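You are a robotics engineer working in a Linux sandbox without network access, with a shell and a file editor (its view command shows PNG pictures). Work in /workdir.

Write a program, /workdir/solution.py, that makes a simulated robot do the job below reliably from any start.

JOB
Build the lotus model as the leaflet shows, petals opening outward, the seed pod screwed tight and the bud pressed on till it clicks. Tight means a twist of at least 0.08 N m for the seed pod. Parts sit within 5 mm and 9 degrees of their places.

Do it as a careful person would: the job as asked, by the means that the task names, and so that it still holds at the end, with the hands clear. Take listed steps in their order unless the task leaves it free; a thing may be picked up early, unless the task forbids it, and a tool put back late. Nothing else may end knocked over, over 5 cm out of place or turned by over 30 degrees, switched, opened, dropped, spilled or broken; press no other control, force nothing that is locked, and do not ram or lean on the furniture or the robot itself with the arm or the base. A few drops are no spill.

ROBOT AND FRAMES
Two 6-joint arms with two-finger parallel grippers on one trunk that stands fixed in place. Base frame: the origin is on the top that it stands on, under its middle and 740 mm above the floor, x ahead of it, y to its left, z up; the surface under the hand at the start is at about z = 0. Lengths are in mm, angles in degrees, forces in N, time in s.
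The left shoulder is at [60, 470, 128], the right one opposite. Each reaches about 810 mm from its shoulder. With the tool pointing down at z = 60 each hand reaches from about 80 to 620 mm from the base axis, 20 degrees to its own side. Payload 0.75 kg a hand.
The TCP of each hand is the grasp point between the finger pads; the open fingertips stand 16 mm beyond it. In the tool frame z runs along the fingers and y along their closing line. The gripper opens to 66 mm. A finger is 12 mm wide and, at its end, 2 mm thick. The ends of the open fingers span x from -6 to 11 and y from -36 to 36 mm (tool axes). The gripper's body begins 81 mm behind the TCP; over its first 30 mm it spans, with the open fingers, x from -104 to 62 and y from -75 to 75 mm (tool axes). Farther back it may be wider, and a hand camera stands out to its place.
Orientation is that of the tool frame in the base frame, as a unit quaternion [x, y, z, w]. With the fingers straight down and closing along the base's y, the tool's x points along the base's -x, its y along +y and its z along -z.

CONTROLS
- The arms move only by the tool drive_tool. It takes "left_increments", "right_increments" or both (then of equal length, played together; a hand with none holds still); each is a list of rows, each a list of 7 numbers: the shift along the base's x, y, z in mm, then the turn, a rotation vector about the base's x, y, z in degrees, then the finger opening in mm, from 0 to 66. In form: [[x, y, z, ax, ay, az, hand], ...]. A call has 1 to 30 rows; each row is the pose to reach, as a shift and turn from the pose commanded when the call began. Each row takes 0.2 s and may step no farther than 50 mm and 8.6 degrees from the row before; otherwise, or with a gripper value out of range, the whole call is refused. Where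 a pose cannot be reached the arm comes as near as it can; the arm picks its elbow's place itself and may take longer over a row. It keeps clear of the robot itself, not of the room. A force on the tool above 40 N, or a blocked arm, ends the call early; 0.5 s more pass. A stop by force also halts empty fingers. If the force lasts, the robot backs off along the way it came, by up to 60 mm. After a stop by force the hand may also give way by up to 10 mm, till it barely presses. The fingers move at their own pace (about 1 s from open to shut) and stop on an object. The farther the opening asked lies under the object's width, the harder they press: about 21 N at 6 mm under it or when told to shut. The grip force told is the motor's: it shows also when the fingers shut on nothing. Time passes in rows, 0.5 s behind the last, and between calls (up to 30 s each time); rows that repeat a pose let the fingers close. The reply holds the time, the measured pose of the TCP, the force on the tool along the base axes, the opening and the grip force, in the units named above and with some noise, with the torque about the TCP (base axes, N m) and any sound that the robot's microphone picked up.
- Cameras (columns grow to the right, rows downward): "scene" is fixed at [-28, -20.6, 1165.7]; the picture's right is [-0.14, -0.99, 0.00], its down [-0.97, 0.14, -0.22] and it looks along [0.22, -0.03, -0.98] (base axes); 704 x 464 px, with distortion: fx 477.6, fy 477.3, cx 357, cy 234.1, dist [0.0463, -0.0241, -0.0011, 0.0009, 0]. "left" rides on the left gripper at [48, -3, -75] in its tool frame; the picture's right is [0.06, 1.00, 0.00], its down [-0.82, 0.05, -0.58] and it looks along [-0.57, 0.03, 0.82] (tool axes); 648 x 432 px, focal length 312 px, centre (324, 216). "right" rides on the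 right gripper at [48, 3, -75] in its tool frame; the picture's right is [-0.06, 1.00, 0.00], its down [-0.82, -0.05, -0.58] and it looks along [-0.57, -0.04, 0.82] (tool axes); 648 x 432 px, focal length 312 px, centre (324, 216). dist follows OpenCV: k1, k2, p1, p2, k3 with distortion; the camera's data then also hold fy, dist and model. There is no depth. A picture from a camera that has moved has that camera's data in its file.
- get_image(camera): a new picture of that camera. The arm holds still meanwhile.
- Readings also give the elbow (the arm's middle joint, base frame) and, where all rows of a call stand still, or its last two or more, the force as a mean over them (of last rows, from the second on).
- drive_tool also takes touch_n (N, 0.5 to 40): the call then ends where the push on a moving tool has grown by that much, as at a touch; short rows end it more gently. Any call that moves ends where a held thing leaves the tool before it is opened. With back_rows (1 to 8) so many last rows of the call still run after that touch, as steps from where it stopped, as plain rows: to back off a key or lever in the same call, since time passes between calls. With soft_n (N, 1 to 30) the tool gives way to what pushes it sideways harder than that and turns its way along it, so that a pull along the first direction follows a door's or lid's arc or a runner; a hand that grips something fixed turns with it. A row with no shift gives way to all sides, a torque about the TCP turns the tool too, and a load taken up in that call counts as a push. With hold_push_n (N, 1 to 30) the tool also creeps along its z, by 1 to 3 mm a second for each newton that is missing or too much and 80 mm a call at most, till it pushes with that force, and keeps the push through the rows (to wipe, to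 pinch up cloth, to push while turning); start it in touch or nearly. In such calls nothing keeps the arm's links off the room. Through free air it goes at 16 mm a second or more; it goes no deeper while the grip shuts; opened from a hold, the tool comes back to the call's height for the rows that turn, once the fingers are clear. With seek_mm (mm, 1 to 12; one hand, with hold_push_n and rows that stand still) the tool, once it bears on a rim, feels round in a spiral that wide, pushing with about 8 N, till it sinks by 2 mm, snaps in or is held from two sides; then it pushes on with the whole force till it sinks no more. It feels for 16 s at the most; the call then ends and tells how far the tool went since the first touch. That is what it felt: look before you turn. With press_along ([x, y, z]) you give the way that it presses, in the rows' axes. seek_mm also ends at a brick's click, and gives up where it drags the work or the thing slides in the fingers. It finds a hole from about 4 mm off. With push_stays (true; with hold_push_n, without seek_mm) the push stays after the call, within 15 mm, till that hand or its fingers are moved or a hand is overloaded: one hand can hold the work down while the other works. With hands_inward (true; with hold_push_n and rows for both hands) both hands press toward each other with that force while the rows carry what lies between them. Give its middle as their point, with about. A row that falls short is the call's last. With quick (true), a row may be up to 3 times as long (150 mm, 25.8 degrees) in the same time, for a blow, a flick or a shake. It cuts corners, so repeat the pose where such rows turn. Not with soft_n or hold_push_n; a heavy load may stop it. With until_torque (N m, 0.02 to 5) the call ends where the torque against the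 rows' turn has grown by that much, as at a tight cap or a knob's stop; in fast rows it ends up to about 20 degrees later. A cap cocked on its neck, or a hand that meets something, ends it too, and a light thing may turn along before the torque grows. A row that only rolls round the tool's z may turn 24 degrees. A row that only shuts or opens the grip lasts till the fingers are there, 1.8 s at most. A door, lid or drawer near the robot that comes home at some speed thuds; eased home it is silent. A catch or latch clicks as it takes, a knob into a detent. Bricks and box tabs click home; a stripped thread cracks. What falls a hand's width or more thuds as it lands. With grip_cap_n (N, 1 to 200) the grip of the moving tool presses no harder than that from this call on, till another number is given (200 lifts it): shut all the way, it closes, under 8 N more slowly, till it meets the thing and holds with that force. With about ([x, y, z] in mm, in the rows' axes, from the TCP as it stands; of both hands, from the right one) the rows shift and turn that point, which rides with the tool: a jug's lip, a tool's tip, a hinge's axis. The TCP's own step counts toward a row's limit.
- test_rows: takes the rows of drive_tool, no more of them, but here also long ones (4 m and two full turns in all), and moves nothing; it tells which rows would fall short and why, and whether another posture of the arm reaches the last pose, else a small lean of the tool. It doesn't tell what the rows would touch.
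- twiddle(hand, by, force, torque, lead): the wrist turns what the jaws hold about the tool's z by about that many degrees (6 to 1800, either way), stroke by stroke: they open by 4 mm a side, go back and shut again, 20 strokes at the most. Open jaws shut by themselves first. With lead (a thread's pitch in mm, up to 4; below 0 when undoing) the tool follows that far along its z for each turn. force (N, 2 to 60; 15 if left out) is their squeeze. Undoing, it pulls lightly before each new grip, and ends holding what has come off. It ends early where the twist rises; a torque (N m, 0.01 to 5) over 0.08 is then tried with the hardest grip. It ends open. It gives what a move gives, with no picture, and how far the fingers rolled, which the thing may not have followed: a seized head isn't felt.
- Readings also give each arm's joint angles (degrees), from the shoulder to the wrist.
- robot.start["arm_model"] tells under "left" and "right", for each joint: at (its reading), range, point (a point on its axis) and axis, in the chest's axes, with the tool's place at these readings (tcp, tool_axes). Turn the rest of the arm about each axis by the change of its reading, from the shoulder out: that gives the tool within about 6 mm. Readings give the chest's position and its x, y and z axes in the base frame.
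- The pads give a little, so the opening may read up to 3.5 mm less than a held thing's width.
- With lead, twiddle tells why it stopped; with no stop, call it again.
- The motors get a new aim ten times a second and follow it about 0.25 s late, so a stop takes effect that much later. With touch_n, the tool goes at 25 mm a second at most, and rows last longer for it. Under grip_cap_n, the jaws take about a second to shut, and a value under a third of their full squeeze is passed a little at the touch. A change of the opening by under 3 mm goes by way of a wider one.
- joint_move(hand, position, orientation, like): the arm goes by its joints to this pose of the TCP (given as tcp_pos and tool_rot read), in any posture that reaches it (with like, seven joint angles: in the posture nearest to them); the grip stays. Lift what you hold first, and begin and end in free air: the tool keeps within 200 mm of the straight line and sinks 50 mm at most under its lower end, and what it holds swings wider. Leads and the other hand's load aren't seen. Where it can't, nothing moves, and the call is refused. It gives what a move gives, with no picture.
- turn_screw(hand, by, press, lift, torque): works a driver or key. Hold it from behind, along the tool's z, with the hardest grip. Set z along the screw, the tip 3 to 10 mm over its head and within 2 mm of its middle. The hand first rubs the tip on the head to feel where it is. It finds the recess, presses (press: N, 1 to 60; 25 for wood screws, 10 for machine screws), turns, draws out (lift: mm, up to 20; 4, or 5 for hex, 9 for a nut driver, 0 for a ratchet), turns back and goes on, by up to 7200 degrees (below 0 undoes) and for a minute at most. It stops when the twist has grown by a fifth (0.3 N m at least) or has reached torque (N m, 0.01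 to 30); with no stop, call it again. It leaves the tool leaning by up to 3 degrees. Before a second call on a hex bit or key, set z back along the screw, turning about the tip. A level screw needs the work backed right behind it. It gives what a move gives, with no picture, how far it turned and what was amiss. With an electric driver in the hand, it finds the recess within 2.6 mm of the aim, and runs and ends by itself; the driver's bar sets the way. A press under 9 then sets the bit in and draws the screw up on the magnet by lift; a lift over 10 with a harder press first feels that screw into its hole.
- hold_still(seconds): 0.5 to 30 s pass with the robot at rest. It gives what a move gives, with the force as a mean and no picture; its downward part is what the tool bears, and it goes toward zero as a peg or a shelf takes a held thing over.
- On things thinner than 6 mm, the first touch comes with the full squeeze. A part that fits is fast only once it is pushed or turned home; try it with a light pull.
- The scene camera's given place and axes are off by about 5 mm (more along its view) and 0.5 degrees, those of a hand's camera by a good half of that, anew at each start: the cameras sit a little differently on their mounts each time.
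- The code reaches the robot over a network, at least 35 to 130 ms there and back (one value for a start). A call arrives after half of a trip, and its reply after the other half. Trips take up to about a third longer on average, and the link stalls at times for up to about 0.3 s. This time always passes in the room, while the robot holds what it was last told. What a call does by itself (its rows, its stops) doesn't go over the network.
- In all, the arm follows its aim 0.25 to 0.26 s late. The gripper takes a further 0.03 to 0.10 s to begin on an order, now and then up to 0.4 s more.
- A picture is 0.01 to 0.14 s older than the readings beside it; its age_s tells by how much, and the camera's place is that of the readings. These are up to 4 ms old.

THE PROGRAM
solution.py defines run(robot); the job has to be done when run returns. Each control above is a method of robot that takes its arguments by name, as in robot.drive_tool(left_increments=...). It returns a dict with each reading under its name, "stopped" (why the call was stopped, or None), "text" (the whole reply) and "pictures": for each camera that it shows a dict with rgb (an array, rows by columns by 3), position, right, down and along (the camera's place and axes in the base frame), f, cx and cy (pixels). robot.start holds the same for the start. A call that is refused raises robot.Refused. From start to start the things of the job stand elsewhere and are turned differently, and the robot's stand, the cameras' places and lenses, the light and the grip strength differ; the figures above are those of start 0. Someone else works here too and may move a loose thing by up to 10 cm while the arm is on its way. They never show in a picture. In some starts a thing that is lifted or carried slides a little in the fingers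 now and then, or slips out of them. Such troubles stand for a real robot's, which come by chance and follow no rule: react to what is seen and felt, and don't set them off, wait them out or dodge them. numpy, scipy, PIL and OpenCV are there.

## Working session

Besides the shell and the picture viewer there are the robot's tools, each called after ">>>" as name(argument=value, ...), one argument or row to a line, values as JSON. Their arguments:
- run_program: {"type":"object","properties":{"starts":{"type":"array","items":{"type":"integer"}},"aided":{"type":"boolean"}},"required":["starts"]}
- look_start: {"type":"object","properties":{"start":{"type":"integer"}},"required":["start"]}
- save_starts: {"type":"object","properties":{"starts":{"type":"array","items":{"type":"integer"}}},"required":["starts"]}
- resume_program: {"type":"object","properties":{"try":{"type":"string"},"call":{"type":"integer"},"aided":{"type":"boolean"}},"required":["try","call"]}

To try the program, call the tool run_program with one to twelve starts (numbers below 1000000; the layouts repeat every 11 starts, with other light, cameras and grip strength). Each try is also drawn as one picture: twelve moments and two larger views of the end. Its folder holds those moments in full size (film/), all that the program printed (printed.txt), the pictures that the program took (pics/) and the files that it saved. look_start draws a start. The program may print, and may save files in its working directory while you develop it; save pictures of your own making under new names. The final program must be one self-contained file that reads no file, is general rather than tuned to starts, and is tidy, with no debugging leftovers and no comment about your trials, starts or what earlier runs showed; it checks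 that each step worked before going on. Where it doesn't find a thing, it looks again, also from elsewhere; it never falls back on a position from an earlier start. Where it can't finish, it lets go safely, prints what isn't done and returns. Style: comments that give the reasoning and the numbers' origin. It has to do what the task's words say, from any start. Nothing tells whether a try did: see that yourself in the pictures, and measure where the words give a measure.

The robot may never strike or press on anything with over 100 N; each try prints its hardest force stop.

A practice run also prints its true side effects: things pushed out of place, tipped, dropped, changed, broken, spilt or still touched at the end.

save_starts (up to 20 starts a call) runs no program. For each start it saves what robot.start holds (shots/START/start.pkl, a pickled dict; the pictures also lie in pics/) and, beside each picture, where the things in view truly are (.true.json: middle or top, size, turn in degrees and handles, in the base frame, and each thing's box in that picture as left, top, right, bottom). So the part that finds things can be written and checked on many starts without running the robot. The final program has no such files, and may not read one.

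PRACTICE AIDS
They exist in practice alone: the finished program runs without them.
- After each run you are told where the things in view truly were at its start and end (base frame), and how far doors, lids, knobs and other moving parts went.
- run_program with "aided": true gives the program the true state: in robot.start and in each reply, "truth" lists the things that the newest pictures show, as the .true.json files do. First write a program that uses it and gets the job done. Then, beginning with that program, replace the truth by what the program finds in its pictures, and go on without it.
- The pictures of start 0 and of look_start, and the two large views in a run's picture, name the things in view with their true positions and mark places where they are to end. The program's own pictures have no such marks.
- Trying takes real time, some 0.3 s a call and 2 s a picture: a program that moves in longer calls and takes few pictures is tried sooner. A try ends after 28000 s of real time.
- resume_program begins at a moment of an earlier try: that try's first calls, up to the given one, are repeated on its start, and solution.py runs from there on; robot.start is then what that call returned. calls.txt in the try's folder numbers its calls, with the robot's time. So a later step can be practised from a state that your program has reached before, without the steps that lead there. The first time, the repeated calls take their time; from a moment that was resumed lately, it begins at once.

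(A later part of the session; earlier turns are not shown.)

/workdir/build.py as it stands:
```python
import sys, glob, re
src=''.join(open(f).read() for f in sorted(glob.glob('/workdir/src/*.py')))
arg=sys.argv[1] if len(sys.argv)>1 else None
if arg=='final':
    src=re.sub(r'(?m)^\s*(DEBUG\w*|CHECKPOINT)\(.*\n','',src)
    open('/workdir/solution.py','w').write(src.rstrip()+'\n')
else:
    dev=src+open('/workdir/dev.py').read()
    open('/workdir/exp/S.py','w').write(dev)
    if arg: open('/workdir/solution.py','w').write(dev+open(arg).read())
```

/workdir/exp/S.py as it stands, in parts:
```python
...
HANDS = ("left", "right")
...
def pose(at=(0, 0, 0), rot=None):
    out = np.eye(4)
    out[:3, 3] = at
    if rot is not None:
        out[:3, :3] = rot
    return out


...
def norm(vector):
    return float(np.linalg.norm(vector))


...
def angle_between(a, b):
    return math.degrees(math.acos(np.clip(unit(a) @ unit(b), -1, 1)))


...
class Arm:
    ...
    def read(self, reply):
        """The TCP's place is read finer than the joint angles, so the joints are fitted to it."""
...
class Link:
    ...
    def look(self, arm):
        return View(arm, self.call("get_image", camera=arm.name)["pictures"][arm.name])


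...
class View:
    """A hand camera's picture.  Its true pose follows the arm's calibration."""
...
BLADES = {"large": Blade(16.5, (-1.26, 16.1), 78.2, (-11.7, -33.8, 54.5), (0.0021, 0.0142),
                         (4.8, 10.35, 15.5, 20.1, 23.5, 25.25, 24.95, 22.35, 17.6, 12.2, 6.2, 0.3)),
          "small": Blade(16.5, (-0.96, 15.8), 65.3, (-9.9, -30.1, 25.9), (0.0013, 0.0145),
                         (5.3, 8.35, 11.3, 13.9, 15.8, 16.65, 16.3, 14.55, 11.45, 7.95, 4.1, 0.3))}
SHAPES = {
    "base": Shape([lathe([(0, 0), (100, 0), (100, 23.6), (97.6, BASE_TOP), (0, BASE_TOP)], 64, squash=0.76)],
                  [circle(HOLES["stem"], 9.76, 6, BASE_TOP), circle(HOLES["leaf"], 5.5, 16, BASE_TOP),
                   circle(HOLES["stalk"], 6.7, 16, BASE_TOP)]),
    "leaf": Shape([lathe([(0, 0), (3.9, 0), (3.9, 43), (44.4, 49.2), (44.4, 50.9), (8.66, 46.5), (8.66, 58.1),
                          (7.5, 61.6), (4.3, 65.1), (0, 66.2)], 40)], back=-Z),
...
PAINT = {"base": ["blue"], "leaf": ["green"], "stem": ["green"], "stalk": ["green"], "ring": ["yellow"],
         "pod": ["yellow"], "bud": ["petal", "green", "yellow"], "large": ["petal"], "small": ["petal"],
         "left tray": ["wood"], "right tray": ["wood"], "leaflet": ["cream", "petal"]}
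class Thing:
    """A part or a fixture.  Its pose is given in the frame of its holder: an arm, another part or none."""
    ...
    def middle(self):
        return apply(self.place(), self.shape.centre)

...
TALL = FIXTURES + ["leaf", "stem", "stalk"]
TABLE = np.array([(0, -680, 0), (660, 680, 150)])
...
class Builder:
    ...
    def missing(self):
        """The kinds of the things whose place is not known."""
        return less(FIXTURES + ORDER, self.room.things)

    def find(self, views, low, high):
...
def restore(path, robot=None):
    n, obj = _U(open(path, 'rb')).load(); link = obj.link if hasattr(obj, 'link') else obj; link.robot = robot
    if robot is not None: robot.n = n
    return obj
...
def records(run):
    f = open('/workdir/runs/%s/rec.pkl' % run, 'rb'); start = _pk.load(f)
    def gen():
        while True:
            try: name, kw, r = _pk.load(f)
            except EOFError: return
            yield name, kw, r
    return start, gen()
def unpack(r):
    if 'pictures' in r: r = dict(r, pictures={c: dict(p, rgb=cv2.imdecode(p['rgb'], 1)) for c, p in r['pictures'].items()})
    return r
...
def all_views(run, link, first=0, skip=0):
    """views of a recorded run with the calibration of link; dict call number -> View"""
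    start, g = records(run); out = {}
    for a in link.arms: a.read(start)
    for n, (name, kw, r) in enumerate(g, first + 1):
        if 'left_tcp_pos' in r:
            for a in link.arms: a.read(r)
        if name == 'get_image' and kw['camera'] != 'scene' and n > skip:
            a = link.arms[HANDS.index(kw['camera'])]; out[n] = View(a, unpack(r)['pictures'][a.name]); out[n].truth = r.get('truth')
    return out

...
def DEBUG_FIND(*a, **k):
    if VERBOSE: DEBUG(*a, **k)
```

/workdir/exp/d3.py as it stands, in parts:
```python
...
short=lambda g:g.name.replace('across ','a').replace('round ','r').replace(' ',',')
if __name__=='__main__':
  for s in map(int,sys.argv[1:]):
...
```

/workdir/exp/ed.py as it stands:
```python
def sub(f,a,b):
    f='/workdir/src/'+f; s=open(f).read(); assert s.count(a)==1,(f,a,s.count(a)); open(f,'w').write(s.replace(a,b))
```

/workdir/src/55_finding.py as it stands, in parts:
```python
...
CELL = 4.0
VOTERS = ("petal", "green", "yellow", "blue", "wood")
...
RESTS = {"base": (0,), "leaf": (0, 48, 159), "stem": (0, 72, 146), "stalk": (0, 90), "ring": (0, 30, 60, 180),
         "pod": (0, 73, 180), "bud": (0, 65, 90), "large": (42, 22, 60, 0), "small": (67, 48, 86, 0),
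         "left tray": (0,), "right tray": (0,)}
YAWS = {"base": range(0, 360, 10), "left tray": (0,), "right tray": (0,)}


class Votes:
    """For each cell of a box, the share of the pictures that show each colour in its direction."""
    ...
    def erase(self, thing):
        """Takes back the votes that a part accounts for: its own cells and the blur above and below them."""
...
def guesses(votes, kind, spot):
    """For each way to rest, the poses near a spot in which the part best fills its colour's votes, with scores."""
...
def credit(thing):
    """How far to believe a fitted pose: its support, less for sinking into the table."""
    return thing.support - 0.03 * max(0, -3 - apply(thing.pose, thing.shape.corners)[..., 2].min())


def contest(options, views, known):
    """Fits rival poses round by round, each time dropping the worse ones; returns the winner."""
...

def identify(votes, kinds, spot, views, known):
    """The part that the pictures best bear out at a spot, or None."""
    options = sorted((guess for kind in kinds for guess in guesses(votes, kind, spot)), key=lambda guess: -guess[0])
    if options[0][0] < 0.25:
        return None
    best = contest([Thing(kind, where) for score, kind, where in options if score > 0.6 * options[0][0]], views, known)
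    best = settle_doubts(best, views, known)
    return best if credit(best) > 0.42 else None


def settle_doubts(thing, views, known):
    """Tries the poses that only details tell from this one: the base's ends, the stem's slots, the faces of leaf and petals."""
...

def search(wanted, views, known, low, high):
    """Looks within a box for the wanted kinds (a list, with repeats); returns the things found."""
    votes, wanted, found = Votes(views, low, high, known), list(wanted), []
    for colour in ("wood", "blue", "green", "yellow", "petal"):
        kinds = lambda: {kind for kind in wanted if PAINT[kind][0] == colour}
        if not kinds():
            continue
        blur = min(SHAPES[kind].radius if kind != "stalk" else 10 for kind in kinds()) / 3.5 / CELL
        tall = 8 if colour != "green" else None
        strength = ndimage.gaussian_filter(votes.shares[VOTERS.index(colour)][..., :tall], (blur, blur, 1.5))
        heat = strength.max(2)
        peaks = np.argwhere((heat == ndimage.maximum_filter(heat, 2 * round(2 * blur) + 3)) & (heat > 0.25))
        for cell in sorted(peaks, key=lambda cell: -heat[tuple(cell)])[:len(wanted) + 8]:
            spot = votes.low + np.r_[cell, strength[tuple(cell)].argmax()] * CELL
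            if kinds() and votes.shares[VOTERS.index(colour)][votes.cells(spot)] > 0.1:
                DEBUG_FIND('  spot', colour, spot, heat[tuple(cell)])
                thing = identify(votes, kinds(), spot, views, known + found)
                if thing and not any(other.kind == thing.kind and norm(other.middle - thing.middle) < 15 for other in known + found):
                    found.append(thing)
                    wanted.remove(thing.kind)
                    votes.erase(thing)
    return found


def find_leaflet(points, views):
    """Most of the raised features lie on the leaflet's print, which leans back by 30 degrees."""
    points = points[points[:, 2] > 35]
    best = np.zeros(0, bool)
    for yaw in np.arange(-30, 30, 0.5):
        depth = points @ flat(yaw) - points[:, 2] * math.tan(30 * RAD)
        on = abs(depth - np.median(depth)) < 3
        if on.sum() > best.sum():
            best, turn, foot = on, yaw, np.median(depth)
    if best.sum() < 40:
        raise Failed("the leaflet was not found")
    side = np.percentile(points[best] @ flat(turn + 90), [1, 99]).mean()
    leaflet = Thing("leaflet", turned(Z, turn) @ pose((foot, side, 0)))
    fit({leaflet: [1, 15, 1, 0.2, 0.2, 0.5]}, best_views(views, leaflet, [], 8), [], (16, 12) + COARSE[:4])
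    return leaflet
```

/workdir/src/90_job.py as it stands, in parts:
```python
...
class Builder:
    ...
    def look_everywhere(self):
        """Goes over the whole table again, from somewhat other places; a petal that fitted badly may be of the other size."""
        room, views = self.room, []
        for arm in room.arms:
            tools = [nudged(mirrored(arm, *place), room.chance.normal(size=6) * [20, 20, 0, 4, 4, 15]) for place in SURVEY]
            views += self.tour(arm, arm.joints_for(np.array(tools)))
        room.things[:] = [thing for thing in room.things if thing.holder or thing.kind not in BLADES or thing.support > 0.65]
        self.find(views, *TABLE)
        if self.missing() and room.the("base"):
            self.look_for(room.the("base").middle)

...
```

```bash
cd /workdir; cat src/50_seeing.py; cat src/45_parts.py
```

```text
# ---------------------------------------------------------------- colours and edges

def table_colour(views):
    """The table's colour to this camera.  It is the commonest greyish one, and serves as its white."""
    pixels = np.concatenate([view.rgb[5:130:5, ::5].reshape(-1, 3) for view in views]).astype(float)
    red, green, blue = np.log(pixels + 5).T
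    greyish = (abs(red - green + 0.06) < 0.17) & (abs(blue - green) < 0.2) & (abs(pixels.max(1) - 142) < 98)
    return np.median(pixels[greyish], axis=0)


def view_white(view):
    """The table's colour in this picture: the exposure changes from one picture to the next."""
    if view.white is None:
        red, green, blue = np.log(view.rgb[::6, ::6].reshape(-1, 3) / view.arm.white + 0.05).T
        table = (abs(red - green) < 0.05) & (abs(blue - green) < 0.05) & (green > -0.7)
        level = np.percentile(green[table], 60) if table.sum() > 200 else 0.05
        view.white = (view.arm.white * (math.exp(level) - 0.05)).astype(np.float32)
    return view.white


def colours(view, rgb, names):
    """How much these pixels look like each named colour, from 0 to 1.

    The measures are logarithms of ratios to the table's colour, which shade changes little.  Each ramp
    runs between what the table or the wood shows and what the parts show.
    """
    red, green, blue = np.moveaxis(np.log(rgb / view_white(view) + np.float32(0.05)), -1, 0)
    warm, cold = red - green, blue - green
    rules = {
        "petal": lambda: ramp(warm + cold + 0.3 * np.minimum(red, blue), 0.08, 0.17) * ramp(cold, -0.2, -0.1),
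        "cream": lambda: ramp(blue, -0.1, 0.15) * ramp(warm, -0.03, 0.04),
        "pale": lambda: ramp(warm, 0, 0.06) * ramp(cold, -0.36, -0.26) * ramp(green, -1.7, -1.3),
        "green": lambda: ramp(warm + cold, -0.25, -0.5) * ramp(warm, 0.02, -0.1) * ramp(cold, -0.05, -0.2),
        "yellow": lambda: ramp(warm + cold, -0.2, -0.4) * ramp(warm, -0.1, -0.02) * ramp(cold, -0.35, -0.6),
        "blue": lambda: ramp(cold - warm, 0.08, 0.25),
        "wood": lambda: ramp(warm - cold, 0.15, 0.3) * ramp(abs(warm + cold + 0.1), 0.45, 0.25),
        "dark": lambda: ramp(green, -0.6, -0.8) * ramp(abs(warm - cold), 0.25, 0.15) * ramp(warm + cold, -0.4, -0.2)}
    return [rules[name]() for name in names]


PAINT = {"base": ["blue"], "leaf": ["green"], "stem": ["green"], "stalk": ["green"], "ring": ["yellow"],
         "pod": ["yellow"], "bud": ["petal", "green", "yellow"], "large": ["petal"], "small": ["petal"],
         "left tray": ["wood"], "right tray": ["wood"], "leaflet": ["cream", "petal"]}


class Thing:
    """A part or a fixture.  Its pose is given in the frame of its holder: an arm, another part or none."""

    def __init__(self, kind, where, holder=None):
        self.kind, self.shape, self.pose, self.holder = kind, SHAPES[kind], where, holder
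        self.support, self.seen = 0.0, 0       # how well the latest pictures bore it out, and how much they showed
        self.grasp = None                      # how a hand holds it
        self.seat = None                       # where it belongs on its carrier, once it is mounted
        self.flaw = None                       # what is amiss with it there

    @property
    def middle(self):
        return apply(self.place(), self.shape.centre)

    def place(self, view=None):
        """Its pose in the base frame, now or when the picture was taken."""
        return self.pose if self.holder is None else self.holder.place(view) @ self.pose

    def carriers(self):
        """Itself and whatever it moves with."""
        if isinstance(self.holder, Thing):
            return [self] + self.holder.carriers()
        return [self, self.holder] if self.holder else [self]

    def pass_to(self, holder):
        where = self.place()
        self.pose, self.holder, self.seat = where if holder is None else inverse(holder.place()) @ where, holder, None

    def pivot(self):
        """The point about which it is apt to turn, in its holder's frame: the fingertips, its seat or its middle."""
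        if isinstance(self.holder, Arm):
            return FINGERTIPS
        return apply(self.pose, self.shape.centre) if self.seat is None else self.seat[:3, 3] + Z * 8


def blockers(view, things):
    """Shapes, with their poses, that may hide something in this picture."""
    hands = [(fingers(round(opening)), view.tools[arm]) for arm, (_, opening) in view.hands.items()]
    return hands + [(thing.shape, thing.place(view)) for thing in things]


def unhidden(eye, points, shapes):
    shown = np.ones(len(points), bool)
    rays = unit(points - eye)
    for shape, where in shapes:
        middle = apply(where, shape.centre) - eye
        near = shown & (middle @ middle - np.maximum(rays @ middle, 0) ** 2 < shape.radius ** 2)
        if near.any():
            back = inverse(where)
            shown[near] = ~shape.hides(apply(back, eye), apply(back, points[near]))
    return shown


class Edges:
    """The likeliest edges in a picture near a thing's outline, three for each point of it."""

    def __init__(self, view, thing, where, shapes, reach):
        kind, shape = thing.kind, thing.shape
        scale = view.f / norm(apply(where, shape.centre) - view.eye)
        points, across, sort = shape.outline(apply(inverse(where), view.eye), max(3.0 / scale, shape.radius / 28))
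        points, across = apply(where, points), across @ where[:3, :3].T
        kept = view.frames(points)
        nearer = points + 2 * unit(view.eye - points)
        margin = across * 2 / scale                # an edge right beside a blocker can't be told from the blocker's
        kept[kept] = unhidden(view.eye, np.vstack([(nearer + margin)[kept], (nearer - margin)[kept]]), shapes).reshape(2, -1).all(0)
        self.points, self.across, self.sort = points[kept], across[kept], sort[kept]
        self.count = int(kept.sum())
        if not self.count:
            return
        pixels = view.project(self.points)
        along = unit(view.project(self.points + 0.1 * np.cross(self.across, unit(self.points - view.eye))) - pixels)
        normal = along[:, ::-1] * [1, -1]
        self.scale = ((view.project(self.points + 0.1 * self.across) - pixels) * normal).sum(1) / 0.1
        normal *= np.sign(self.scale)[:, None]
        self.scale = np.abs(self.scale)
        self.reach = max(2.0, reach * float(np.median(self.scale)))
        step = max(0.5, self.reach / 12)
        steps = np.arange(-round(self.reach / step) - 6, round(self.reach / step) + 7) * step
        line = pixels[:, None] + steps[:, None] * normal[:, None]
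        rgb = sum(view.sample(line + k * along[:, None]).astype(np.float32) for k in (-1, 0, 1)) / 3
        own = np.minimum(np.sum(colours(view, rgb, PAINT[kind]), axis=0), 1)
        if kind in BLADES:                  # a petal fades to cream toward its tab
            pale = apply(inverse(where), self.points)[:, 2] < 26
            own[pale] = np.maximum(own[pale], colours(view, rgb[pale], ["cream"])[0])
            if thing.holder:                # its shaded side is greyish: too common a colour to search by, but fit to follow
                own = np.maximum(own, 0.7 * colours(view, rgb, ["pale"])[0])
        rgb /= view_white(view)
        shades = np.dstack([rgb.mean(2), rgb[..., 0] - rgb[..., 1], rgb[..., 2] - rgb[..., 1]])
        slope = (2 * (shades[:, 6:-4] - shades[:, 4:-6]) + 1.5 * (shades[:, 7:-3] - shades[:, 3:-7])) / (10 * step)
        steep = np.linalg.norm(slope, axis=2)
        before, here, after = steep[:, :-2], steep[:, 1:-1], steep[:, 2:]
        inside, outside = (own[:, :-12] + own[:, 2:-10]) / 2, (own[:, 10:-2] + own[:, 12:]) / 2
        # Off a contour the part's colour ends; into a hole it gets darker.
        fitting = np.choose(self.sort[:, None], [(0.1 + 0.9 * inside) * (1 - (0.8 if reach > 2 else 0.5) * outside), 0.1 + 0.4 * inside,
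                                                 np.where(slope[:, 1:-1, 0] < 0, 1.0, 0.25)])
        weight = ((here > before) & (here >= after)) * fitting * here ** 2 / (here ** 2 + (0.02 / step) ** 2)
        offset = steps[6:-6] + step * 0.5 * (before - after) / np.minimum(before - 2 * here + after, -1e-6)
        best = np.argsort(-weight, axis=1)[:, :3]
        self.weights, self.offsets = np.take_along_axis(weight, best, 1), np.take_along_axis(offset, best, 1)

    def nearest(self, moved, spread):
        """For an outline that has moved so far (px): where each point's edge lies, and how sure that is."""
        chance = self.weights * np.exp(-0.5 * ((self.offsets - moved[:, None]) / spread) ** 2)
        total = chance.sum(1)
        return (chance * self.offsets).sum(1) / (total + 1e-9), total / (total + 0.1)

    def borne_out(self, moved):
        """For each point of the contour and the holes, how well an edge meets it, from 0 to 1."""
        spread = np.maximum(0.45 + 0.1 * self.scale[:, None], 0.22 * self.reach)
        met = np.minimum(self.weights / 0.35, 1) * np.exp(-0.5 * ((self.offsets - moved[:, None]) / spread) ** 2)
        return met.max(1)[self.sort != 1]


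COARSE, FINE = (9, 6, 4, 2.5, 1.5, 1), (2.5, 1.5, 1, 0.6)      # mm searched to each side, round by round


def fit(spreads, views, others, rounds=FINE, riders=(), loose=()):
    """Moves things till their outlines, and those of the `riders` on them, lie on the edges in the pictures.

    `spreads` gives, per thing, how far its pose may be off, or off its seat: x, y, z in mm, and turns in degrees
    about its pivot.  Each camera may be a little off too, those in `loose` by more.  Sets each thing's `support`,
    the share of its contour that the pictures bear out, and `seen`, the count of contour points in view.
    """
    things = list(spreads)
    drawn, size = things + [rider for rider in riders if rider not in things], 6 * len(things)
    firsts = [thing.pose if thing.seat is None else thing.seat for thing in things]
    pivots = [thing.pivot() for thing in things]
    prior = 1 / np.concatenate([spreads[thing] for thing in things]
                               + [[2.0 if view in loose else 0.25] * 3 for view in views]) ** 2
    so_far = np.concatenate([twist_between(pose(pivot), thing.pose @ inverse(first) @ pose(pivot))
                             for thing, first, pivot in zip(things, firsts, pivots)] + [view.shift for view in views])
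    for reach in rounds:
        found, shifts = [], so_far[size:].reshape(-1, 3)
        for k, view in enumerate(views):
            for thing in drawn:
                stands = view.arm not in thing.carriers()           # else it keeps its place before this camera
                shapes = blockers(view, [other for other in dict.fromkeys([*others, *drawn]) if other is not thing])
                edges = Edges(view, thing, shifted(thing.place(view), stands * shifts[k]), shapes, reach)
                if not edges.count:
                    continue
                effect = np.zeros((edges.count, len(prior)))
                effect[:, size + 3 * k:size + 3 * k + 3] = stands * edges.across
                for i, mover in enumerate(things):
                    if mover in thing.carriers():
                        frame = mover.holder.place(view) if mover.holder else np.eye(4)
                        axes, lever = frame[:3, :3], edges.points - apply(frame, pivots[i] + so_far[6 * i:6 * i + 3])
                        effect[:, 6 * i:6 * i + 6] = np.c_[edges.across @ axes, np.cross(lever, edges.across) @ axes * RAD]
                found.append((thing, edges, effect * edges.scale[:, None]))
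        step = np.zeros(len(prior))
        for narrowing in (0.6, 0.45, 0.35, 0.28):
            normal, target = np.diag(prior), -prior * so_far
            for _, edges, effect in found:
                spread = edges.reach * narrowing
                offset, sure = edges.nearest(effect @ step, spread)
                weighted = effect.T * sure / (0.5 + spread ** 2) / max(1, reach)       # far edges err together
                normal, target = normal + weighted @ effect, target + weighted @ offset
            step = np.linalg.solve(normal, target)
        so_far = so_far + step
        for i, thing in enumerate(things):
            thing.pose = turned_about(firsts[i], pivots[i], so_far[6 * i:6 * i + 6])
    for view, shift in zip(views, so_far[size:].reshape(-1, 3)):
        view.shift = shift * (view in loose)
    for thing in drawn:
        borne = np.concatenate([edges.borne_out(effect @ step) for owner, edges, effect in found if owner is thing] + [[]])
        thing.seen, thing.support = len(borne), float(borne.sum() / max(len(borne), 40))
    DEBUG_FIT(things, views, normal, shifts)


def joint_support(things):
    """The share of all their contours that the latest fit bore out."""
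    return sum(thing.support * max(thing.seen, 40) for thing in things) / max(sum(thing.seen for thing in things), 40)


def best_views(views, thing, others, count):
    """The pictures that show the most of a thing."""
    def worth(view):
        points = apply(thing.place(view), thing.shape.probes)
        points = points[view.frames(points)]
        if len(points) < 3:
            return 0
        points += (view.eye - points) * 0.01
        return unhidden(view.eye, points, blockers(view, [other for other in others if other is not thing])).sum() ** 2 / norm(points.mean(0) - view.eye) ** 1.5
    worths = np.array([worth(view) for view in views])
    return [views[k] for k in np.argsort(-worths)[:count] if worths[k] > 0.12 * worths.max()]


# ---------------------------------------------------------------- the parts
# All sizes are measured on the parts in close pictures.  A part's origin is the middle of its foot,
# and its z points up when it sits in the model.

def circle(at, radius, sides, z):
    return lathe([(radius, z)], sides, at)[0]


def block(x, y, deep, wide, bottom, top):
    return prism([(z, x - deep / 2, x + deep / 2, y - wide / 2, y + wide / 2) for z in (bottom, top)])


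def slot_frame(radius, angle):
    return turned(Z, angle) @ pose((radius, 0, HUB_TOP))


BASE_TOP = 26.0
HOLES = {"stem": (-30.0, 12.0), "leaf": (33.8, -45.8), "stalk": (79.0, 24.0)}
HUB_TOP, POST_TOP, STUD_TOP, STALK_SHOULDER, STALK_TOP = 93.6, 107.7, 115.6, 135.0, 143.0
SLOTS = {"large": [slot_frame(27.53, 30 + 60 * k) for k in range(6)],
         "small": [slot_frame(17.82, 60 * k) for k in range(6)]}
SLOT_MOUTH = np.array([(2.72, -5.22, 0), (2.72, 5.22, 0), (-2.72, 5.22, 0), (-2.72, -5.22, 0)])


class Blade:
    """A petal: a cupped blade on a flat tab.  The blade leans toward +x, its hollow side facing -x."""
    STATIONS = np.array([0, .1, .2, .3, .4, .5, .6, .7, .8, .88, .95, 1])
    THICK, TAB_THICK, TAB_WIDE = 2.4, 3.4, 8.85

    def __init__(self, tab, knee, length, lean, cup, half_widths):
        self.tab, self.cup, self.half_widths = tab, cup, half_widths
        self.share = np.linspace(0, 1, 101)
        self.lean = np.polyval(lean, self.share - 0.5) * RAD
        steps = np.stack([np.sin(self.lean), 0 * self.lean, np.cos(self.lean)], 1) * length / 100
        self.spine = [knee[0], 0, knee[1]] + np.cumsum(steps, 0) - steps

    def cut(self, share, across):
        """Points of the hollow face at this share of the length (across: -1 to 1), and its normal there."""
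        k = int(round(share * 100))
        normal = np.array([-math.cos(self.lean[k]), 0, math.sin(self.lean[k])])
        y = np.asarray(across, float) * np.interp(share, self.STATIONS, self.half_widths)
        return self.spine[k] + np.outer(y, Y) + np.outer(np.polyval(self.cup, share - 0.5) * y ** 2, normal), normal

    def shape(self):
        cuts = [self.cut(share, np.linspace(-1, 1, 7)) for share in self.STATIONS]
        rings = np.array([np.vstack([face - normal * self.THICK, face[::-1]]) for face, normal in cuts])
        tab = [(z, -self.TAB_THICK / 2, self.TAB_THICK / 2, -self.TAB_WIDE / 2, self.TAB_WIDE / 2) for z in (0, self.tab)]
        return Shape([prism(tab), capped(rings)], back=X)


BLADES = {"large": Blade(16.5, (-1.26, 16.1), 78.2, (-11.7, -33.8, 54.5), (0.0021, 0.0142),
                         (4.8, 10.35, 15.5, 20.1, 23.5, 25.25, 24.95, 22.35, 17.6, 12.2, 6.2, 0.3)),
          "small": Blade(16.5, (-0.96, 15.8), 65.3, (-9.9, -30.1, 25.9), (0.0013, 0.0145),
                         (5.3, 8.35, 11.3, 13.9, 15.8, 16.65, 16.3, 14.55, 11.45, 7.95, 4.1, 0.3))}

SHAPES = {
    "base": Shape([lathe([(0, 0), (100, 0), (100, 23.6), (97.6, BASE_TOP), (0, BASE_TOP)], 64, squash=0.76)],
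                  [circle(HOLES["stem"], 9.76, 6, BASE_TOP), circle(HOLES["leaf"], 5.5, 16, BASE_TOP),
                   circle(HOLES["stalk"], 6.7, 16, BASE_TOP)]),
    "leaf": Shape([lathe([(0, 0), (3.9, 0), (3.9, 43), (44.4, 49.2), (44.4, 50.9), (8.66, 46.5), (8.66, 58.1),
                          (7.5, 61.6), (4.3, 65.1), (0, 66.2)], 40)], back=-Z),
    "stem": Shape([lathe([(0, 0), (7.9, 0), (7.9, 21.8), (0, 21.8)], 6),
                   lathe([(6.2, 21.8), (6.2, 79.6), (29.3, 79.6), (32.9, 83.2), (32.9, 92.7), (31.9, HUB_TOP), (7.9, HUB_TOP),
                          (7.9, 106.7), (6.9, POST_TOP), (2.75, POST_TOP), (2.75, 114.8), (1.9, STUD_TOP), (0, STUD_TOP)], 40)],
                  [apply(slot, SLOT_MOUTH) for slots in SLOTS.values() for slot in slots]),
    "ring": Shape([lathe([(8.4, 0), (12.2, 0), (12.2, 12.3), (17.8, 23.7), (15.8, 23.7), (11.7, 14.3), (8.4, 14.3), (8.4, 0)], 24)]),
    "pod": Shape([lathe([(0, 0), (9.65, 0), (9.65, 8), (15.85, 20.8), (15.85, 30.6), (14.75, 31.7), (0, 31.7)], 24)]),
    "stalk": Shape([lathe([(0, 0), (4.9, 0), (4.9, STALK_SHOULDER), (2.95, STALK_SHOULDER), (2.95, 142), (1.95, STALK_TOP),
                           (0, STALK_TOP)], 16)]),
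    "bud": Shape([lathe([(0, 0), (8.45, 0), (8.45, 9.1), (14, 15.1), (16.6, 25.5), (16.5, 32), (14.6, 38.1), (12.5, 44.1),
                         (8.7, 50.1), (5.1, 55.1), (0, 60.4)], 24)]),
    "large": BLADES["large"].shape(), "small": BLADES["small"].shape(),
    # The trays carry two slotted rails and blocks with a hole; the leaflet leans back by 30 degrees.
    "left tray": Shape([block(0, 0, 220, 300, 0, 8), block(-85, 41.5, 24, 188, 8, 24), block(15, 41.5, 24, 188, 8, 24),
                        block(60.5, -112, 32, 32, 8, 30)], blocky=True),
    "right tray": Shape([block(0, 0, 220, 300, 0, 8), block(-70, -55, 24, 156, 8, 24), block(15, -55, 24, 156, 8, 24),
                         block(62, 98, 32, 32, 8, 30), block(88, -20, 32, 32, 8, 30)], blocky=True),
    "leaflet": Shape([prism([(0, 0, 190, -210, 210), (267, 154, 157, -210, 210)])]),
    # The robot's own fixed parts: the room round an arm's foot that test_rows keeps a hand out of, and the camera's pole.
    "foot": Shape([lathe([(0, 0), (108, 0), (113, 35), (114, 85), (57, 87), (57, 152), (0, 152)], 24)]),
    "pole": Shape([lathe([(0, 0), (58, 0), (58, 25), (40, 45), (40, 700), (0, 700)], 12)])}


NAMES = {"base": "base", "leaf": "leaf", "stem": "flower stem", "ring": "stamen ring", "pod": "seed pod", "large": "large petal",
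         "small": "small petal", "stalk": "bud stalk", "bud": "bud"}
FINGERTIPS = np.array([3.0, 0, 12])        # the middle of the patch that holds, in the tool frame


def finger_cut(z):
    """A finger's cut at this height in the tool frame: x from, x to, how far its pad falls back, its thickness."""
    back = 16 - z
    return -2 - 0.32 * back, 8.2 + 0.28 * back, 0.09 * back, np.interp(back, (0, 24, 46, 68, 82), (1.7, 10, 17.5, 21, 24))


@functools.lru_cache(None)
def fingers(opening):
    """The two fingers in the tool frame: they taper to 10 x 1.7 mm, and their pads toe in by 5 degrees."""
    cuts = [(z, *finger_cut(z)) for z in (-66, -52, -30, -8, 16)]
    rings = prism([(z, low, high, opening / 2 + pad, opening / 2 + pad + thick) for z, low, high, pad, thick in cuts])
    return Shape([rings, (rings * [1, -1, 1])[:, ::-1]])
```

```bash
cd /workdir/exp; export OMP_NUM_THREADS=1 OPENBLAS_NUM_THREADS=1; cat > d7.py <<'EOF'
# python3 d7.py run... : redo the first search on the survey of a full run
from g4 import *
import S,glob,time
verbose=len(sys.argv)==2
S.VERBOSE=verbose
if not verbose: S.DEBUG=lambda *a,**k:0
def first_views(run):
    f=sorted(glob.glob('/workdir/runs/%s/ck/*before_leaf.ck'%run))[0]; B=restore(f)
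    start,g=records(run); V=[]
    for a in B.link.arms: a.read(start)
    for n,(name,kw,r) in enumerate(g,1):
        if 'left_tcp_pos' in r:
            for a in B.link.arms: a.read(r)
        if name=='get_image':
            a=B.link.arms[HANDS.index(kw['camera'])]; V.append(View(a,unpack(r)['pictures'][a.name]))
        if n>=71: break
    return B,V
if __name__=='__main__':
  for run in sys.argv[1:]:
    B,V=first_views(run); room=B.room; was=[t for t in room.things if t.kind not in TALL+['pole','foot','leaflet']]
    room.things[:]=[t for t in room.things if t not in was]
    t0=time.process_time(); B.find(V,*TABLE); now=[t for t in room.things if t.kind not in TALL+['pole','foot','leaflet']]
    print(run,len(V),'%.0fs'%(time.process_time()-t0),B.missing(),*['%s %s %.2f t%.0f'%(t.kind,t.middle.round().astype(int).tolist(),t.support,angle_between(t.pose[:3,2],Z)) for t in now if verbose or t.support<.7 or t.kind=='bud' or not any(o.kind==t.kind and norm(o.middle-t.middle)<3 for o in was)])
    if verbose: pickle.dump((B,V),open('/tmp/d7.pkl','wb'))
EOF
python3 d7.py 019_start76 2>&1 | cut -c1-220
```

```text
   tray left tray 0.68 1104 [-0.1 -0.4 -0.3  0.  -0.  -0. ]
   tray right tray 0.75 1021 [-0.8  1.3  0.1  0.  -0.  -0. ]
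   spot yellow [180. 208.  28.] 0.89
     options pod 0.90 pod 0.69 pod 0.56 ring 0.48 ring 0.46 ring 0.42 ring 0.41
     options pod 0.74
     options pod 0.79
   spot yellow [ 188. -328.    8.] 0.67
     options ring 0.82 ring 0.56 ring 0.54 ring 0.51 ring 0.50 ring 0.31
     options ring 0.69
     options ring 0.69
   spot petal [256. 148.  16.] 0.96
     options large 0.92 large 0.89 large 0.88 large 0.64 large 0.53 bud 0.45 small 0.39
     options large 0.81 large 0.81 large 0.81
     options large 0.82
     options large 0.92 large 0.80
     options large 0.81 large 0.61
     options large 0.82
   spot petal [216.  56.   4.] 0.95
     options large 0.94 large 0.87 large 0.84 small 0.42 small 0.38 large 0.36 small 0.35
     options large 0.84 large 0.84 large 0.84
     options large 0.81
     options large 0.94 large 0.87
     options large 0.84 large 0.65
     options large 0.81
   spot petal [464. 368.  16.] 0.92
     options large 0.88 large 0.87 large 0.73 large 0.64 large 0.54 small 0.48 bud 0.45
     options large 0.78 large 0.78 large 0.76
     options large 0.77
     options large 0.87 large 0.63
     options large 0.78
     options large 0.77
   spot petal [300. 356.  16.] 0.92
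     options large 0.91 large 0.89 large 0.76 large 0.55 large 0.53 bud 0.50 large 0.49
     options large 0.83 large 0.82 large 0.82
     options large 0.79
     options large 0.92 large 0.77
     options large 0.83 large 0.59
     options large 0.78
   spot petal [476. 524.   4.] 0.91
     options large 0.88 large 0.75 large 0.75 large 0.49 small 0.47 large 0.47 large 0.44
     options large 0.81 large 0.79 large 0.78
     options large 0.75
     options large 0.89 large 0.88 large 0.83 large 0.70 large 0.29
     options large 0.82 large 0.81 large 0.81
     options large 0.75
   spot petal [588. 372.   0.] 0.9
     options large 0.89 large 0.67 large 0.62 large 0.62 large 0.58 large 0.46 small 0.43
     options large 0.78
     options large 0.77
     options large 0.92 large 0.64
     options large 0.79
     options large 0.77
   spot petal [480. -48.   0.] 0.86
     options small 0.84 small 0.62 small 0.62 small 0.53 small 0.52 bud 0.39 small 0.17
     options small 0.72
     options small 0.76
     options small 0.87 small 0.80
     options small 0.72 small 0.67
     options small 0.76
   spot petal [ 316. -272.    4.] 0.84
     options bud 0.58 bud 0.49 bud 0.47 small 0.45 small 0.44 small 0.32 small 0.32
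     options bud 0.54 small 0.46 small 0.41
     options bud 0.46
   spot petal [ 220. -228.    4.] 0.84
     options small 0.95 small 0.70 small 0.62 small 0.61 small 0.33 small 0.16
     options small 0.89
     options small 0.88
     options small 0.94 small 0.87
     options small 0.89 small 0.77
     options small 0.88
   spot petal [ 288. -228.   16.] 0.84
     options small 0.97 small 0.82 small 0.81 small 0.72 small 0.65 small 0.63
     options small 0.89 small 0.88 small 0.87
     options small 0.86
     options small 0.97 small 0.85
     options small 0.88 small 0.70
     options small 0.86
   spot petal [ 444. -476.    0.] 0.83
     options small 0.95 small 0.70 small 0.49 small 0.49 small 0.45 small 0.39
     options small 0.87
     options small 0.89
     options small 0.96 small 0.88
     options small 0.87 small 0.74
     options small 0.89
   spot petal [ 184. -148.    0.] 0.82
     options small 0.95 small 0.94 small 0.62 small 0.59 small 0.53 small 0.50
     options small 0.92 small 0.91
     options small 0.87
     options small 0.97 small 0.90
     options small 0.92 small 0.81
     options small 0.87
   spot petal [188. -44.  28.] 0.73
     options small 0.37 small 0.32 small 0.31 small 0.28 small 0.24 small 0.20
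     options small 0.25 small 0.22 small 0.20
     options small 0.27
     options small 0.46 small 0.45 small 0.40 small 0.35 small 0.30
     options small 0.30 small 0.29 small 0.29
     options small 0.28
   spot petal [632. 680.  28.] 0.35
 found; missing ['small']
019_start76 34 16s ['small'] pod [178, 208, 16] 0.79 t1 ring [186, -326, 12] 0.69 t1 large [260, 155, 10] 0.82 t43 large [218, 47, 3] 0.81 t42 large [467, 361, 8] 0.77 t35 large [295, 365, 12] 0.78 t44 large [483, 519, 2
```

```bash
cd /workdir/exp; export OMP_NUM_THREADS=1 OPENBLAS_NUM_THREADS=1; python3 - <<'EOF'
from g4 import *
for k in BLADES:
    tip=BLADES[k].spine[-1]; print(k,tip,np.degrees(np.arctan2(tip[0],tip[2])))
EOF
cat > p.py <<'EOF'
from ed import sub
sub('55_finding.py', '''"large": (42, 22, 60, 0), "small": (67, 48, 86, 0),''', '''"large": (42, 22, 60, 0, -133), "small": (67, 48, 86, 0, -109),''')
sub('55_finding.py', '''def identify(votes, kinds, spot, views, known):
    """The part that the pictures best bear out at a spot, or None."""
    options = sorted((guess for kind in kinds for guess in guesses(votes, kind, spot)), key=lambda guess: -guess[0])
    if options[0][0] < 0.25:
        return None
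    best = contest([Thing(kind, where) for score, kind, where in options if score > 0.6 * options[0][0]], views, known)
    best = settle_doubts(best, views, known)
    return best if credit(best) > 0.42 else None
''', '''def identify(votes, kinds, spot, views, known):
    """The parts that the pictures bear out at a spot: a convincing one, or else the best pose of each kind."""
    options = sorted((guess for kind in kinds for guess in guesses(votes, kind, spot)), key=lambda guess: -guess[0])
    options, rivals = [guess for guess in options if guess[0] > max(0.2, 0.6 * options[0][0])], []
    while options and not any(credit(thing) > CONVINCING for thing in rivals):
        rivals.append(settle_doubts(contest([Thing(kind, where) for _, kind, where in options], views, known), views, known))
        options = [guess for guess in options if guess[1] != rivals[-1].kind]
    return rivals
''')
sub('55_finding.py', '''    votes, wanted, found = Votes(views, low, high, known), list(wanted), []
    for colour in ("wood", "blue", "green", "yellow", "petal"):
''', '''    votes, wanted, found = Votes(views, low, high, known), list(wanted), []

    def accept(candidates, least):
        for thing in sorted(candidates, key=lambda each: -credit(each)):
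            alike = [other for other in known + found if PAINT.get(other.kind, [0])[0] == PAINT[thing.kind][0]]
            if thing.kind in wanted and credit(thing) > least and all(norm(other.middle - thing.middle) > 15 for other in alike):
                found.append(thing)
                wanted.remove(thing.kind)
                votes.erase(thing)

    for colour in ("wood", "blue", "green", "yellow", "petal"):
''')
sub('55_finding.py', '''        for cell in sorted(peaks, key=lambda cell: -heat[tuple(cell)])[:len(wanted) + 8]:
''', '''        candidates = []                 # the doubtful ones wait, as their kind may fit better at another spot
        for cell in sorted(peaks, key=lambda cell: -heat[tuple(cell)])[:len(wanted) + 8]:
''')
sub('55_finding.py', '''                thing = identify(votes, kinds(), spot, views, known + found)
                if thing and not any(other.kind == thing.kind and norm(other.middle - thing.middle) < 15 for other in known + found):
                    found.append(thing)
                    wanted.remove(thing.kind)
                    votes.erase(thing)
''', '''                candidates += identify(votes, kinds(), spot, views, known + found)
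                accept(candidates, CONVINCING)
        accept(candidates, 0.42)
''')
sub('55_finding.py', '''YAWS = {"base": range(0, 360, 10), "left tray": (0,), "right tray": (0,)}
''', '''YAWS = {"base": range(0, 360, 10), "left tray": (0,), "right tray": (0,)}
CONVINCING = 0.63                       # a pose of the wrong kind gets a support of 0.6 at most
''')
sub('90_job.py', '''a petal that fitted badly may be of the other size."""''', '''a part that fitted badly may be another one."""''')
sub('90_job.py', '''if thing.holder or thing.kind not in BLADES or thing.support > 0.65]''', '''if thing.holder or thing.kind not in (*BLADES, "bud") or thing.support > CONVINCING]''')
EOF
python3 p.py; cd ..; python3 build.py; cd exp; python3 d7.py 019_start76 2>&1 | cut -c1-220 | grep -A9 -E "316|188. -44|found"
```

```text
large [60.86  0.   61.72] 44.59620949868869
small [26.56  0.   74.19] 19.69562754777365
   spot petal [ 316. -272.    4.] 0.84
     options bud 0.58 bud 0.49 bud 0.47 small 0.45 small 0.44 small 0.40 small 0.32
     options bud 0.54 small 0.46 small 0.41
     options bud 0.46
     options small 0.45 small 0.44 small 0.40 small 0.32 small 0.27 small 0.25
     options small 0.38 small 0.36 small 0.34
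     options small 0.44
     options small 0.90 small 0.86 small 0.85 small 0.79 small 0.55
     options small 0.79 small 0.73 small 0.73
     options small 0.81
--
   spot petal [188. -44.  28.] 0.73
     options bud 0.79 bud 0.48 bud 0.40 bud 0.37 bud 0.36
     options bud 0.42
     options bud 0.66
 found; missing []
019_start76 34 17s [] pod [178, 208, 16] 0.79 t1 ring [186, -326, 12] 0.69 t1 large [260, 155, 10] 0.82 t43 large [218, 47, 3] 0.81 t42 large [467, 361, 8] 0.77 t35 large [295, 365, 12] 0.78 t44 large [483, 519, 2] 0.75 
```

```bash
cd /workdir/exp; export OMP_NUM_THREADS=1 OPENBLAS_NUM_THREADS=1; python3 - <<'EOF'
import re
p='/workdir/src/55_finding.py'; s=open(p).read()
a=s.index('def search(wanted'); b=s.index('def find_leaflet')
s=s[:a]+'''def search(wanted, views, known, low, high):
    """Looks within a box for the wanted kinds (a list, with repeats); returns the things found."""
    votes, wanted, found = Votes(views, low, high, known), list(wanted), []

    def accept(candidates, shares, least):
        for thing, cell in sorted(candidates, key=lambda candidate: -credit(candidate[0])):
            twice = any(other.kind == thing.kind and norm(other.middle - thing.middle) < 15 for other in known + found)
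            if thing.kind in wanted and credit(thing) > least and shares[cell] > 0.1 and not twice:
                found.append(thing)
                wanted.remove(thing.kind)
                votes.erase(thing)
                shares[cell] = 0

    for colour in ("wood", "blue", "green", "yellow", "petal"):
        shares, kinds = votes.shares[VOTERS.index(colour)], {kind for kind in wanted if PAINT[kind][0] == colour}
        if not kinds:
            continue
        blur = min(SHAPES[kind].radius if kind != "stalk" else 10 for kind in kinds) / 3.5 / CELL
        strength = ndimage.gaussian_filter(shares[..., :8 if colour != "green" else None], (blur, blur, 1.5))
        heat = strength.max(2)
        peaks = np.argwhere((heat == ndimage.maximum_filter(heat, 2 * round(2 * blur) + 3)) & (heat > 0.25))
        candidates = []                 # the doubtful ones wait, as their kind may fit better at another spot
        for peak in sorted(map(tuple, peaks), key=lambda each: -heat[each])[:len(wanted) + 8]:
            cell = (*peak, strength[peak].argmax())
            if kinds & set(wanted) and shares[cell] > 0.1:
                DEBUG_FIND('  spot', colour, votes.low + np.multiply(cell, CELL), heat[peak])
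                rivals = identify(votes, sorted(kinds & set(wanted)), votes.low + np.multiply(cell, CELL), views, known + found)
                candidates += [(thing, cell) for thing in rivals]
                accept(candidates, shares, CONVINCING)
        accept(candidates, shares, 0.42)
    return found


'''+s[b:]
open(p,'w').write(s)
EOF
cd ..; python3 build.py; cd exp; cat >> d7.py <<'EOF'
    if verbose:
        for t in now:
            if t.kind in BLADES: print(t.kind,t.middle.round(),'up in part frame',t.pose[2,:3].round(2), 'tilt', np.degrees(np.arctan2(-t.pose[2,0],t.pose[2,2])).round())
EOF
python3 d7.py 019_start76 2>&1 | cut -c1-220 | tail -14
```

```text
 found; missing []
019_start76 34 16s [] pod [178, 208, 16] 0.79 t1 ring [186, -326, 12] 0.69 t1 large [260, 155, 10] 0.82 t43 large [218, 47, 3] 0.81 t42 large [467, 361, 8] 0.77 t35 large [295, 365, 12] 0.78 t44 large [483, 519, 2] 0.75 
large [260. 155.  10.] up in part frame [-0.68  0.01  0.73] tilt 43.0
large [218.  47.   3.] up in part frame [-0.67  0.01  0.74] tilt 42.0
large [467. 361.   8.] up in part frame [-0.57  0.06  0.82] tilt 35.0
large [295. 365.  12.] up in part frame [-0.64 -0.27  0.72] tilt 42.0
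large [483. 519.   2.] up in part frame [-0.67 -0.03  0.74] tilt 42.0
large [589. 359.   1.] up in part frame [-0.67 -0.04  0.74] tilt 42.0
small [487. -54.   2.] up in part frame [-0.92 -0.    0.39] tilt 67.0
small [ 319. -278.   13.] up in part frame [ 0.9  -0.02 -0.43] tilt -116.0
small [ 210. -226.    6.] up in part frame [-0.88 -0.03  0.47] tilt 62.0
small [ 293. -222.   10.] up in part frame [-0.92  0.03  0.39] tilt 67.0
small [ 443. -464.    2.] up in part frame [-0.92  0.01  0.39] tilt 67.0
small [ 181. -158.    4.] up in part frame [-0.92  0.    0.39] tilt 67.0
```

```bash
cd /workdir/exp; export OMP_NUM_THREADS=1 OPENBLAS_NUM_THREADS=1; sed -i 's/0, -133)/0, -140)/; s/0, -109)/0, -115)/' ../src/55_finding.py; sed -i "s/TALL+\['pole'/['pole'/g; s/t.support<.7 or/t.support<.6 or/" d7.py; cd ..; python3 build.py; cd exp; R=$(cd ../runs; ls -d 019_* 017_* 016_*); A=$(echo $R | tr ' ' '\n' | awk 'NR%2'); B=$(echo $R | tr ' ' '\n' | awk 'NR%2==0'); timeout 570 python3 d7.py $A > /tmp/a.log 2>&1 & timeout 570 python3 d7.py $B > /tmp/b.log 2>&1; wait; cat /tmp/a.log /tmp/b.log | sort | cut -c1-230
```

```text
016_start31 34 24s [] bud [184, -99, 29] 0.67 t1
016_start33 34 30s [] base [216, -111, 12] 0.59 t0 leaf [130, -315, 67] 0.74 t179 bud [355, -161, 14] 0.72 t100
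016_start34 34 23s [] bud [475, 55, 29] 0.65 t0
016_start39 34 21s [] leaf [203, -203, 67] 0.75 t179 bud [336, -405, 21] 0.66 t100
016_start40 34 23s [] bud [229, -108, 31] 0.70 t1
016_start41 34 24s [] bud [187, -218, 29] 0.75 t1
016_start43 34 33s ['small'] right tray [352, -273, 14] 0.57 t0 ring [187, -325, 12] 0.55 t1 bud [190, -41, 30] 0.57 t0
016_start46 34 25s [] ring [104, -209, 13] 0.56 t0 bud [259, -247, 39] 0.65 t0
017_start44 34 28s [] leaf [130, -316, 67] 0.76 t178 small [293, -501, 18] 0.87 t84 bud [355, -161, 13] 0.74 t101
017_start45 34 24s [] bud [474, 55, 29] 0.62 t0
017_start47 34 30s ['small'] bud [138, -112, 28] 0.66 t1
017_start48 34 25s [] bud [364, -28, 15] 0.70 t90
017_start49 34 27s [] right tray [356, -222, 15] 0.56 t0 ring [526, -207, 13] 0.53 t1 bud [449, -177, 39] 0.54 t1
017_start50 34 27s [] ring [530, -310, 11] 0.55 t1 bud [336, -405, 23] 0.62 t100
017_start51 34 23s [] bud [228, -108, 31] 0.72 t1
017_start52 34 24s [] ring [591, -284, 11] 0.59 t1 bud [186, -219, 29] 0.72 t1
017_start53 34 28s [] right tray [355, -324, 14] 0.58 t0 bud [184, -100, 29] 0.65 t0
017_start54 34 25s [] bud [190, -42, 30] 0.65 t0
017_start57 34 25s [] bud [258, -247, 39] 0.64 t0
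019_start66 34 27s [] base [214, -111, 12] 0.59 t1 bud [354, -160, 13] 0.74 t100
019_start67 34 24s [] bud [474, 55, 28] 0.63 t0
019_start69 34 29s [] bud [138, -114, 29] 0.65 t1
019_start70 34 26s [] bud [364, -28, 15] 0.73 t89
019_start71 34 32s [] bud [451, -176, 39] 0.68 t1
019_start72 34 31s [] right tray [362, -323, 13] 0.59 t0 bud [336, -404, 23] 0.61 t100
019_start73 34 26s [] base [398, 68, 14] 0.55 t0 bud [228, -108, 31] 0.67 t2
019_start74 34 26s [] bud [187, -219, 29] 0.75 t0
019_start75 34 25s [] ring [567, -320, 10] 0.55 t1 bud [183, -99, 29] 0.66 t1
019_start76 34 29s ['small'] bud [189, -42, 30] 0.66 t1
019_start79 34 30s [] ring [104, -209, 13] 0.58 t1 bud [259, -247, 39] 0.70 t1 small [499, -392, 9] 0.59 t62 small [406, -355, 13] 0.57 t67
```

```bash
cd /workdir/exp; export OMP_NUM_THREADS=1 OPENBLAS_NUM_THREADS=1; (python3 d7.py 017_start47 > /tmp/a.log 2>&1; python3 d7.py 016_start43 > /tmp/c.log 2>&1 ) & sleep 40; python3 d7.py 019_start76 > /tmp/b.log 2>&1; wait; for f in a b c; do echo == $f; grep -B1 -A8 -E "options (small|bud|large) 0.[2345]" /tmp/$f.log | cut -c1-150 | awk '/spot petal/{p=1} p' | head -40; grep "^small" /tmp/$f.log; done
```

```text
== a
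   spot petal [ 488. -272.    0.] 0.84
     options small 0.37 bud 0.36 small 0.33 small 0.28 small 0.21 small 0.20 small 0.04
     options small 0.33 bud 0.24 small 0.24
     options small 0.38
     options small 0.39 small 0.35 small 0.32 small 0.22 small 0.21
     options small 0.30 small 0.25 small 0.22
     options small 0.38
     options bud 0.34
     options bud 0.17
     options bud 0.22
   spot petal [ 432. -408.    0.] 0.83
     options small 0.82 small 0.81 small 0.63 small 0.50 small 0.42 small 0.40 bud 0.36
     options small 0.74 small 0.69 small 0.48
     options small 0.75
     options small 0.88 small 0.79
     options small 0.74 small 0.69
     options small 0.75
   spot petal [ 188. -240.    0.] 0.82
--
   spot petal [ 448. -288.    8.] 0.79
     options bud 0.58 bud 0.57 bud 0.36 small 0.34 small 0.24 small 0.24 bud 0.20
     options bud 0.38 bud 0.35
     options bud 0.44
     options small 0.34 small 0.24 small 0.24 small 0.19 small 0.18 small 0.16
     options small 0.28 small 0.26 small 0.18
     options small 0.40
     options small 0.90 small 0.59 small 0.59 small 0.54 small 0.46
     options small 0.85
     options small 0.86
   spot petal [ 136. -112.   28.] 0.73
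     options bud 0.79 bud 0.46 bud 0.40 small 0.35 small 0.34 small 0.30 bud 0.30
     options bud 0.69
     options bud 0.66
   spot petal [ 396. -656.   28.] 0.26
small [462.   8.   0.] up in part frame [-0.92 -0.03  0.39] tilt 67.0
small [ 249. -113.    9.] up in part frame [-0.92 -0.02  0.38] tilt 67.0
small [ 442. -406.   -1.] up in part frame [-0.92  0.05  0.39] tilt 67.0
small [ 187. -249.    1.] up in part frame [-0.92  0.02  0.39] tilt 67.0
small [ 433. -287.    8.] up in part frame [-0.92  0.02  0.39] tilt 67.0
== b
   spot petal [ 316. -272.    4.] 0.84
     options bud 0.58 bud 0.49 small 0.48 bud 0.46 small 0.45 small 0.44 small 0.32
     options bud 0.54 small 0.46 small 0.43
     options bud 0.45
     options small 0.48 small 0.45 small 0.44 small 0.32 small 0.27 small 0.25
     options small 0.39 small 0.38 small 0.36
     options small 0.39
     options small 0.57 small 0.52 small 0.46 small 0.40 small 0.35
     options small 0.42 small 0.39 small 0.38
     options small 0.41
   spot petal [ 220. -228.    4.] 0.84
     options small 0.95 small 0.87 small 0.70 small 0.62 bud 0.61 bud 0.61 bud 0.54
     options small 0.89 small 0.78
     options small 0.88
     options small 0.94 small 0.87
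     options small 0.89 small 0.77
     options small 0.88
   spot petal [ 288. -228.   16.] 0.84
--
     options bud 0.79 bud 0.48 small 0.42 bud 0.40 bud 0.37 bud 0.36 small 0.33
     options bud 0.42
     options bud 0.66
   spot petal [632. 680.  28.] 0.35
     options small 0.06 small 0.01
     options small 0.08 small 0.00
     options small 0.07
     options small 0.11 small 0.08 small 0.07 small 0.06 small -0.04
     options small 0.11 small 0.08 small 0.06
     options small 0.09
small [487. -54.   2.] up in part frame [-0.92 -0.    0.39] tilt 67.0
small [ 210. -226.    6.] up in part frame [-0.88 -0.03  0.47] tilt 62.0
small [ 293. -222.   10.] up in part frame [-0.92  0.03  0.39] tilt 67.0
small [ 443. -464.    2.] up in part frame [-0.92  0.01  0.39] tilt 67.0
small [ 181. -158.    4.] up in part frame [-0.92  0.    0.39] tilt 67.0
== c
   spot petal [ 444. -476.    0.] 0.72
     options small 0.96 small 0.88 small 0.81 bud 0.55 small 0.54 small 0.53 bud 0.48
     options small 0.90 small 0.90 small 0.78
     options small 0.85
     options small 0.98 small 0.86
     options small 0.90 small 0.77
     options small 0.85
   spot petal [ 312. -264.    8.] 0.7
     options small 0.49 bud 0.46 small 0.45 bud 0.42 bud 0.41 bud 0.34 small 0.29
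     options bud 0.40 bud 0.33 small 0.28
     options bud 0.38
     options small 0.49 small 0.45 small 0.29 small 0.28 small 0.22 small 0.22
     options small 0.28 small 0.27 small 0.22
     options small 0.32
     options small 0.42 small 0.38 small 0.37 small 0.34 small 0.34
     options small 0.33 small 0.28 small 0.27
     options small 0.30
   spot petal [ 284. -232.   12.] 0.69
     options small 0.84 bud 0.67 small 0.66 bud 0.62 bud 0.60 bud 0.58 small 0.51
     options small 0.86 small 0.53 bud 0.41
     options small 0.82
     options small 0.93 small 0.80
     options small 0.85 small 0.66
     options small 0.82
   spot petal [ 224. -228.    0.] 0.67
small [488. -53.   3.] up in part frame [-0.92 -0.05  0.39] tilt 67.0
small [ 445. -463.    3.] up in part frame [-0.91  0.06  0.4 ] tilt 66.0
small [ 294. -221.   11.] up in part frame [-0.92  0.05  0.39] tilt 67.0
small [ 211. -225.    6.] up in part frame [-0.88 -0.07  0.47] tilt 62.0
small [ 182. -158.    4.] up in part frame [-0.92  0.01  0.39] tilt 67.0
```

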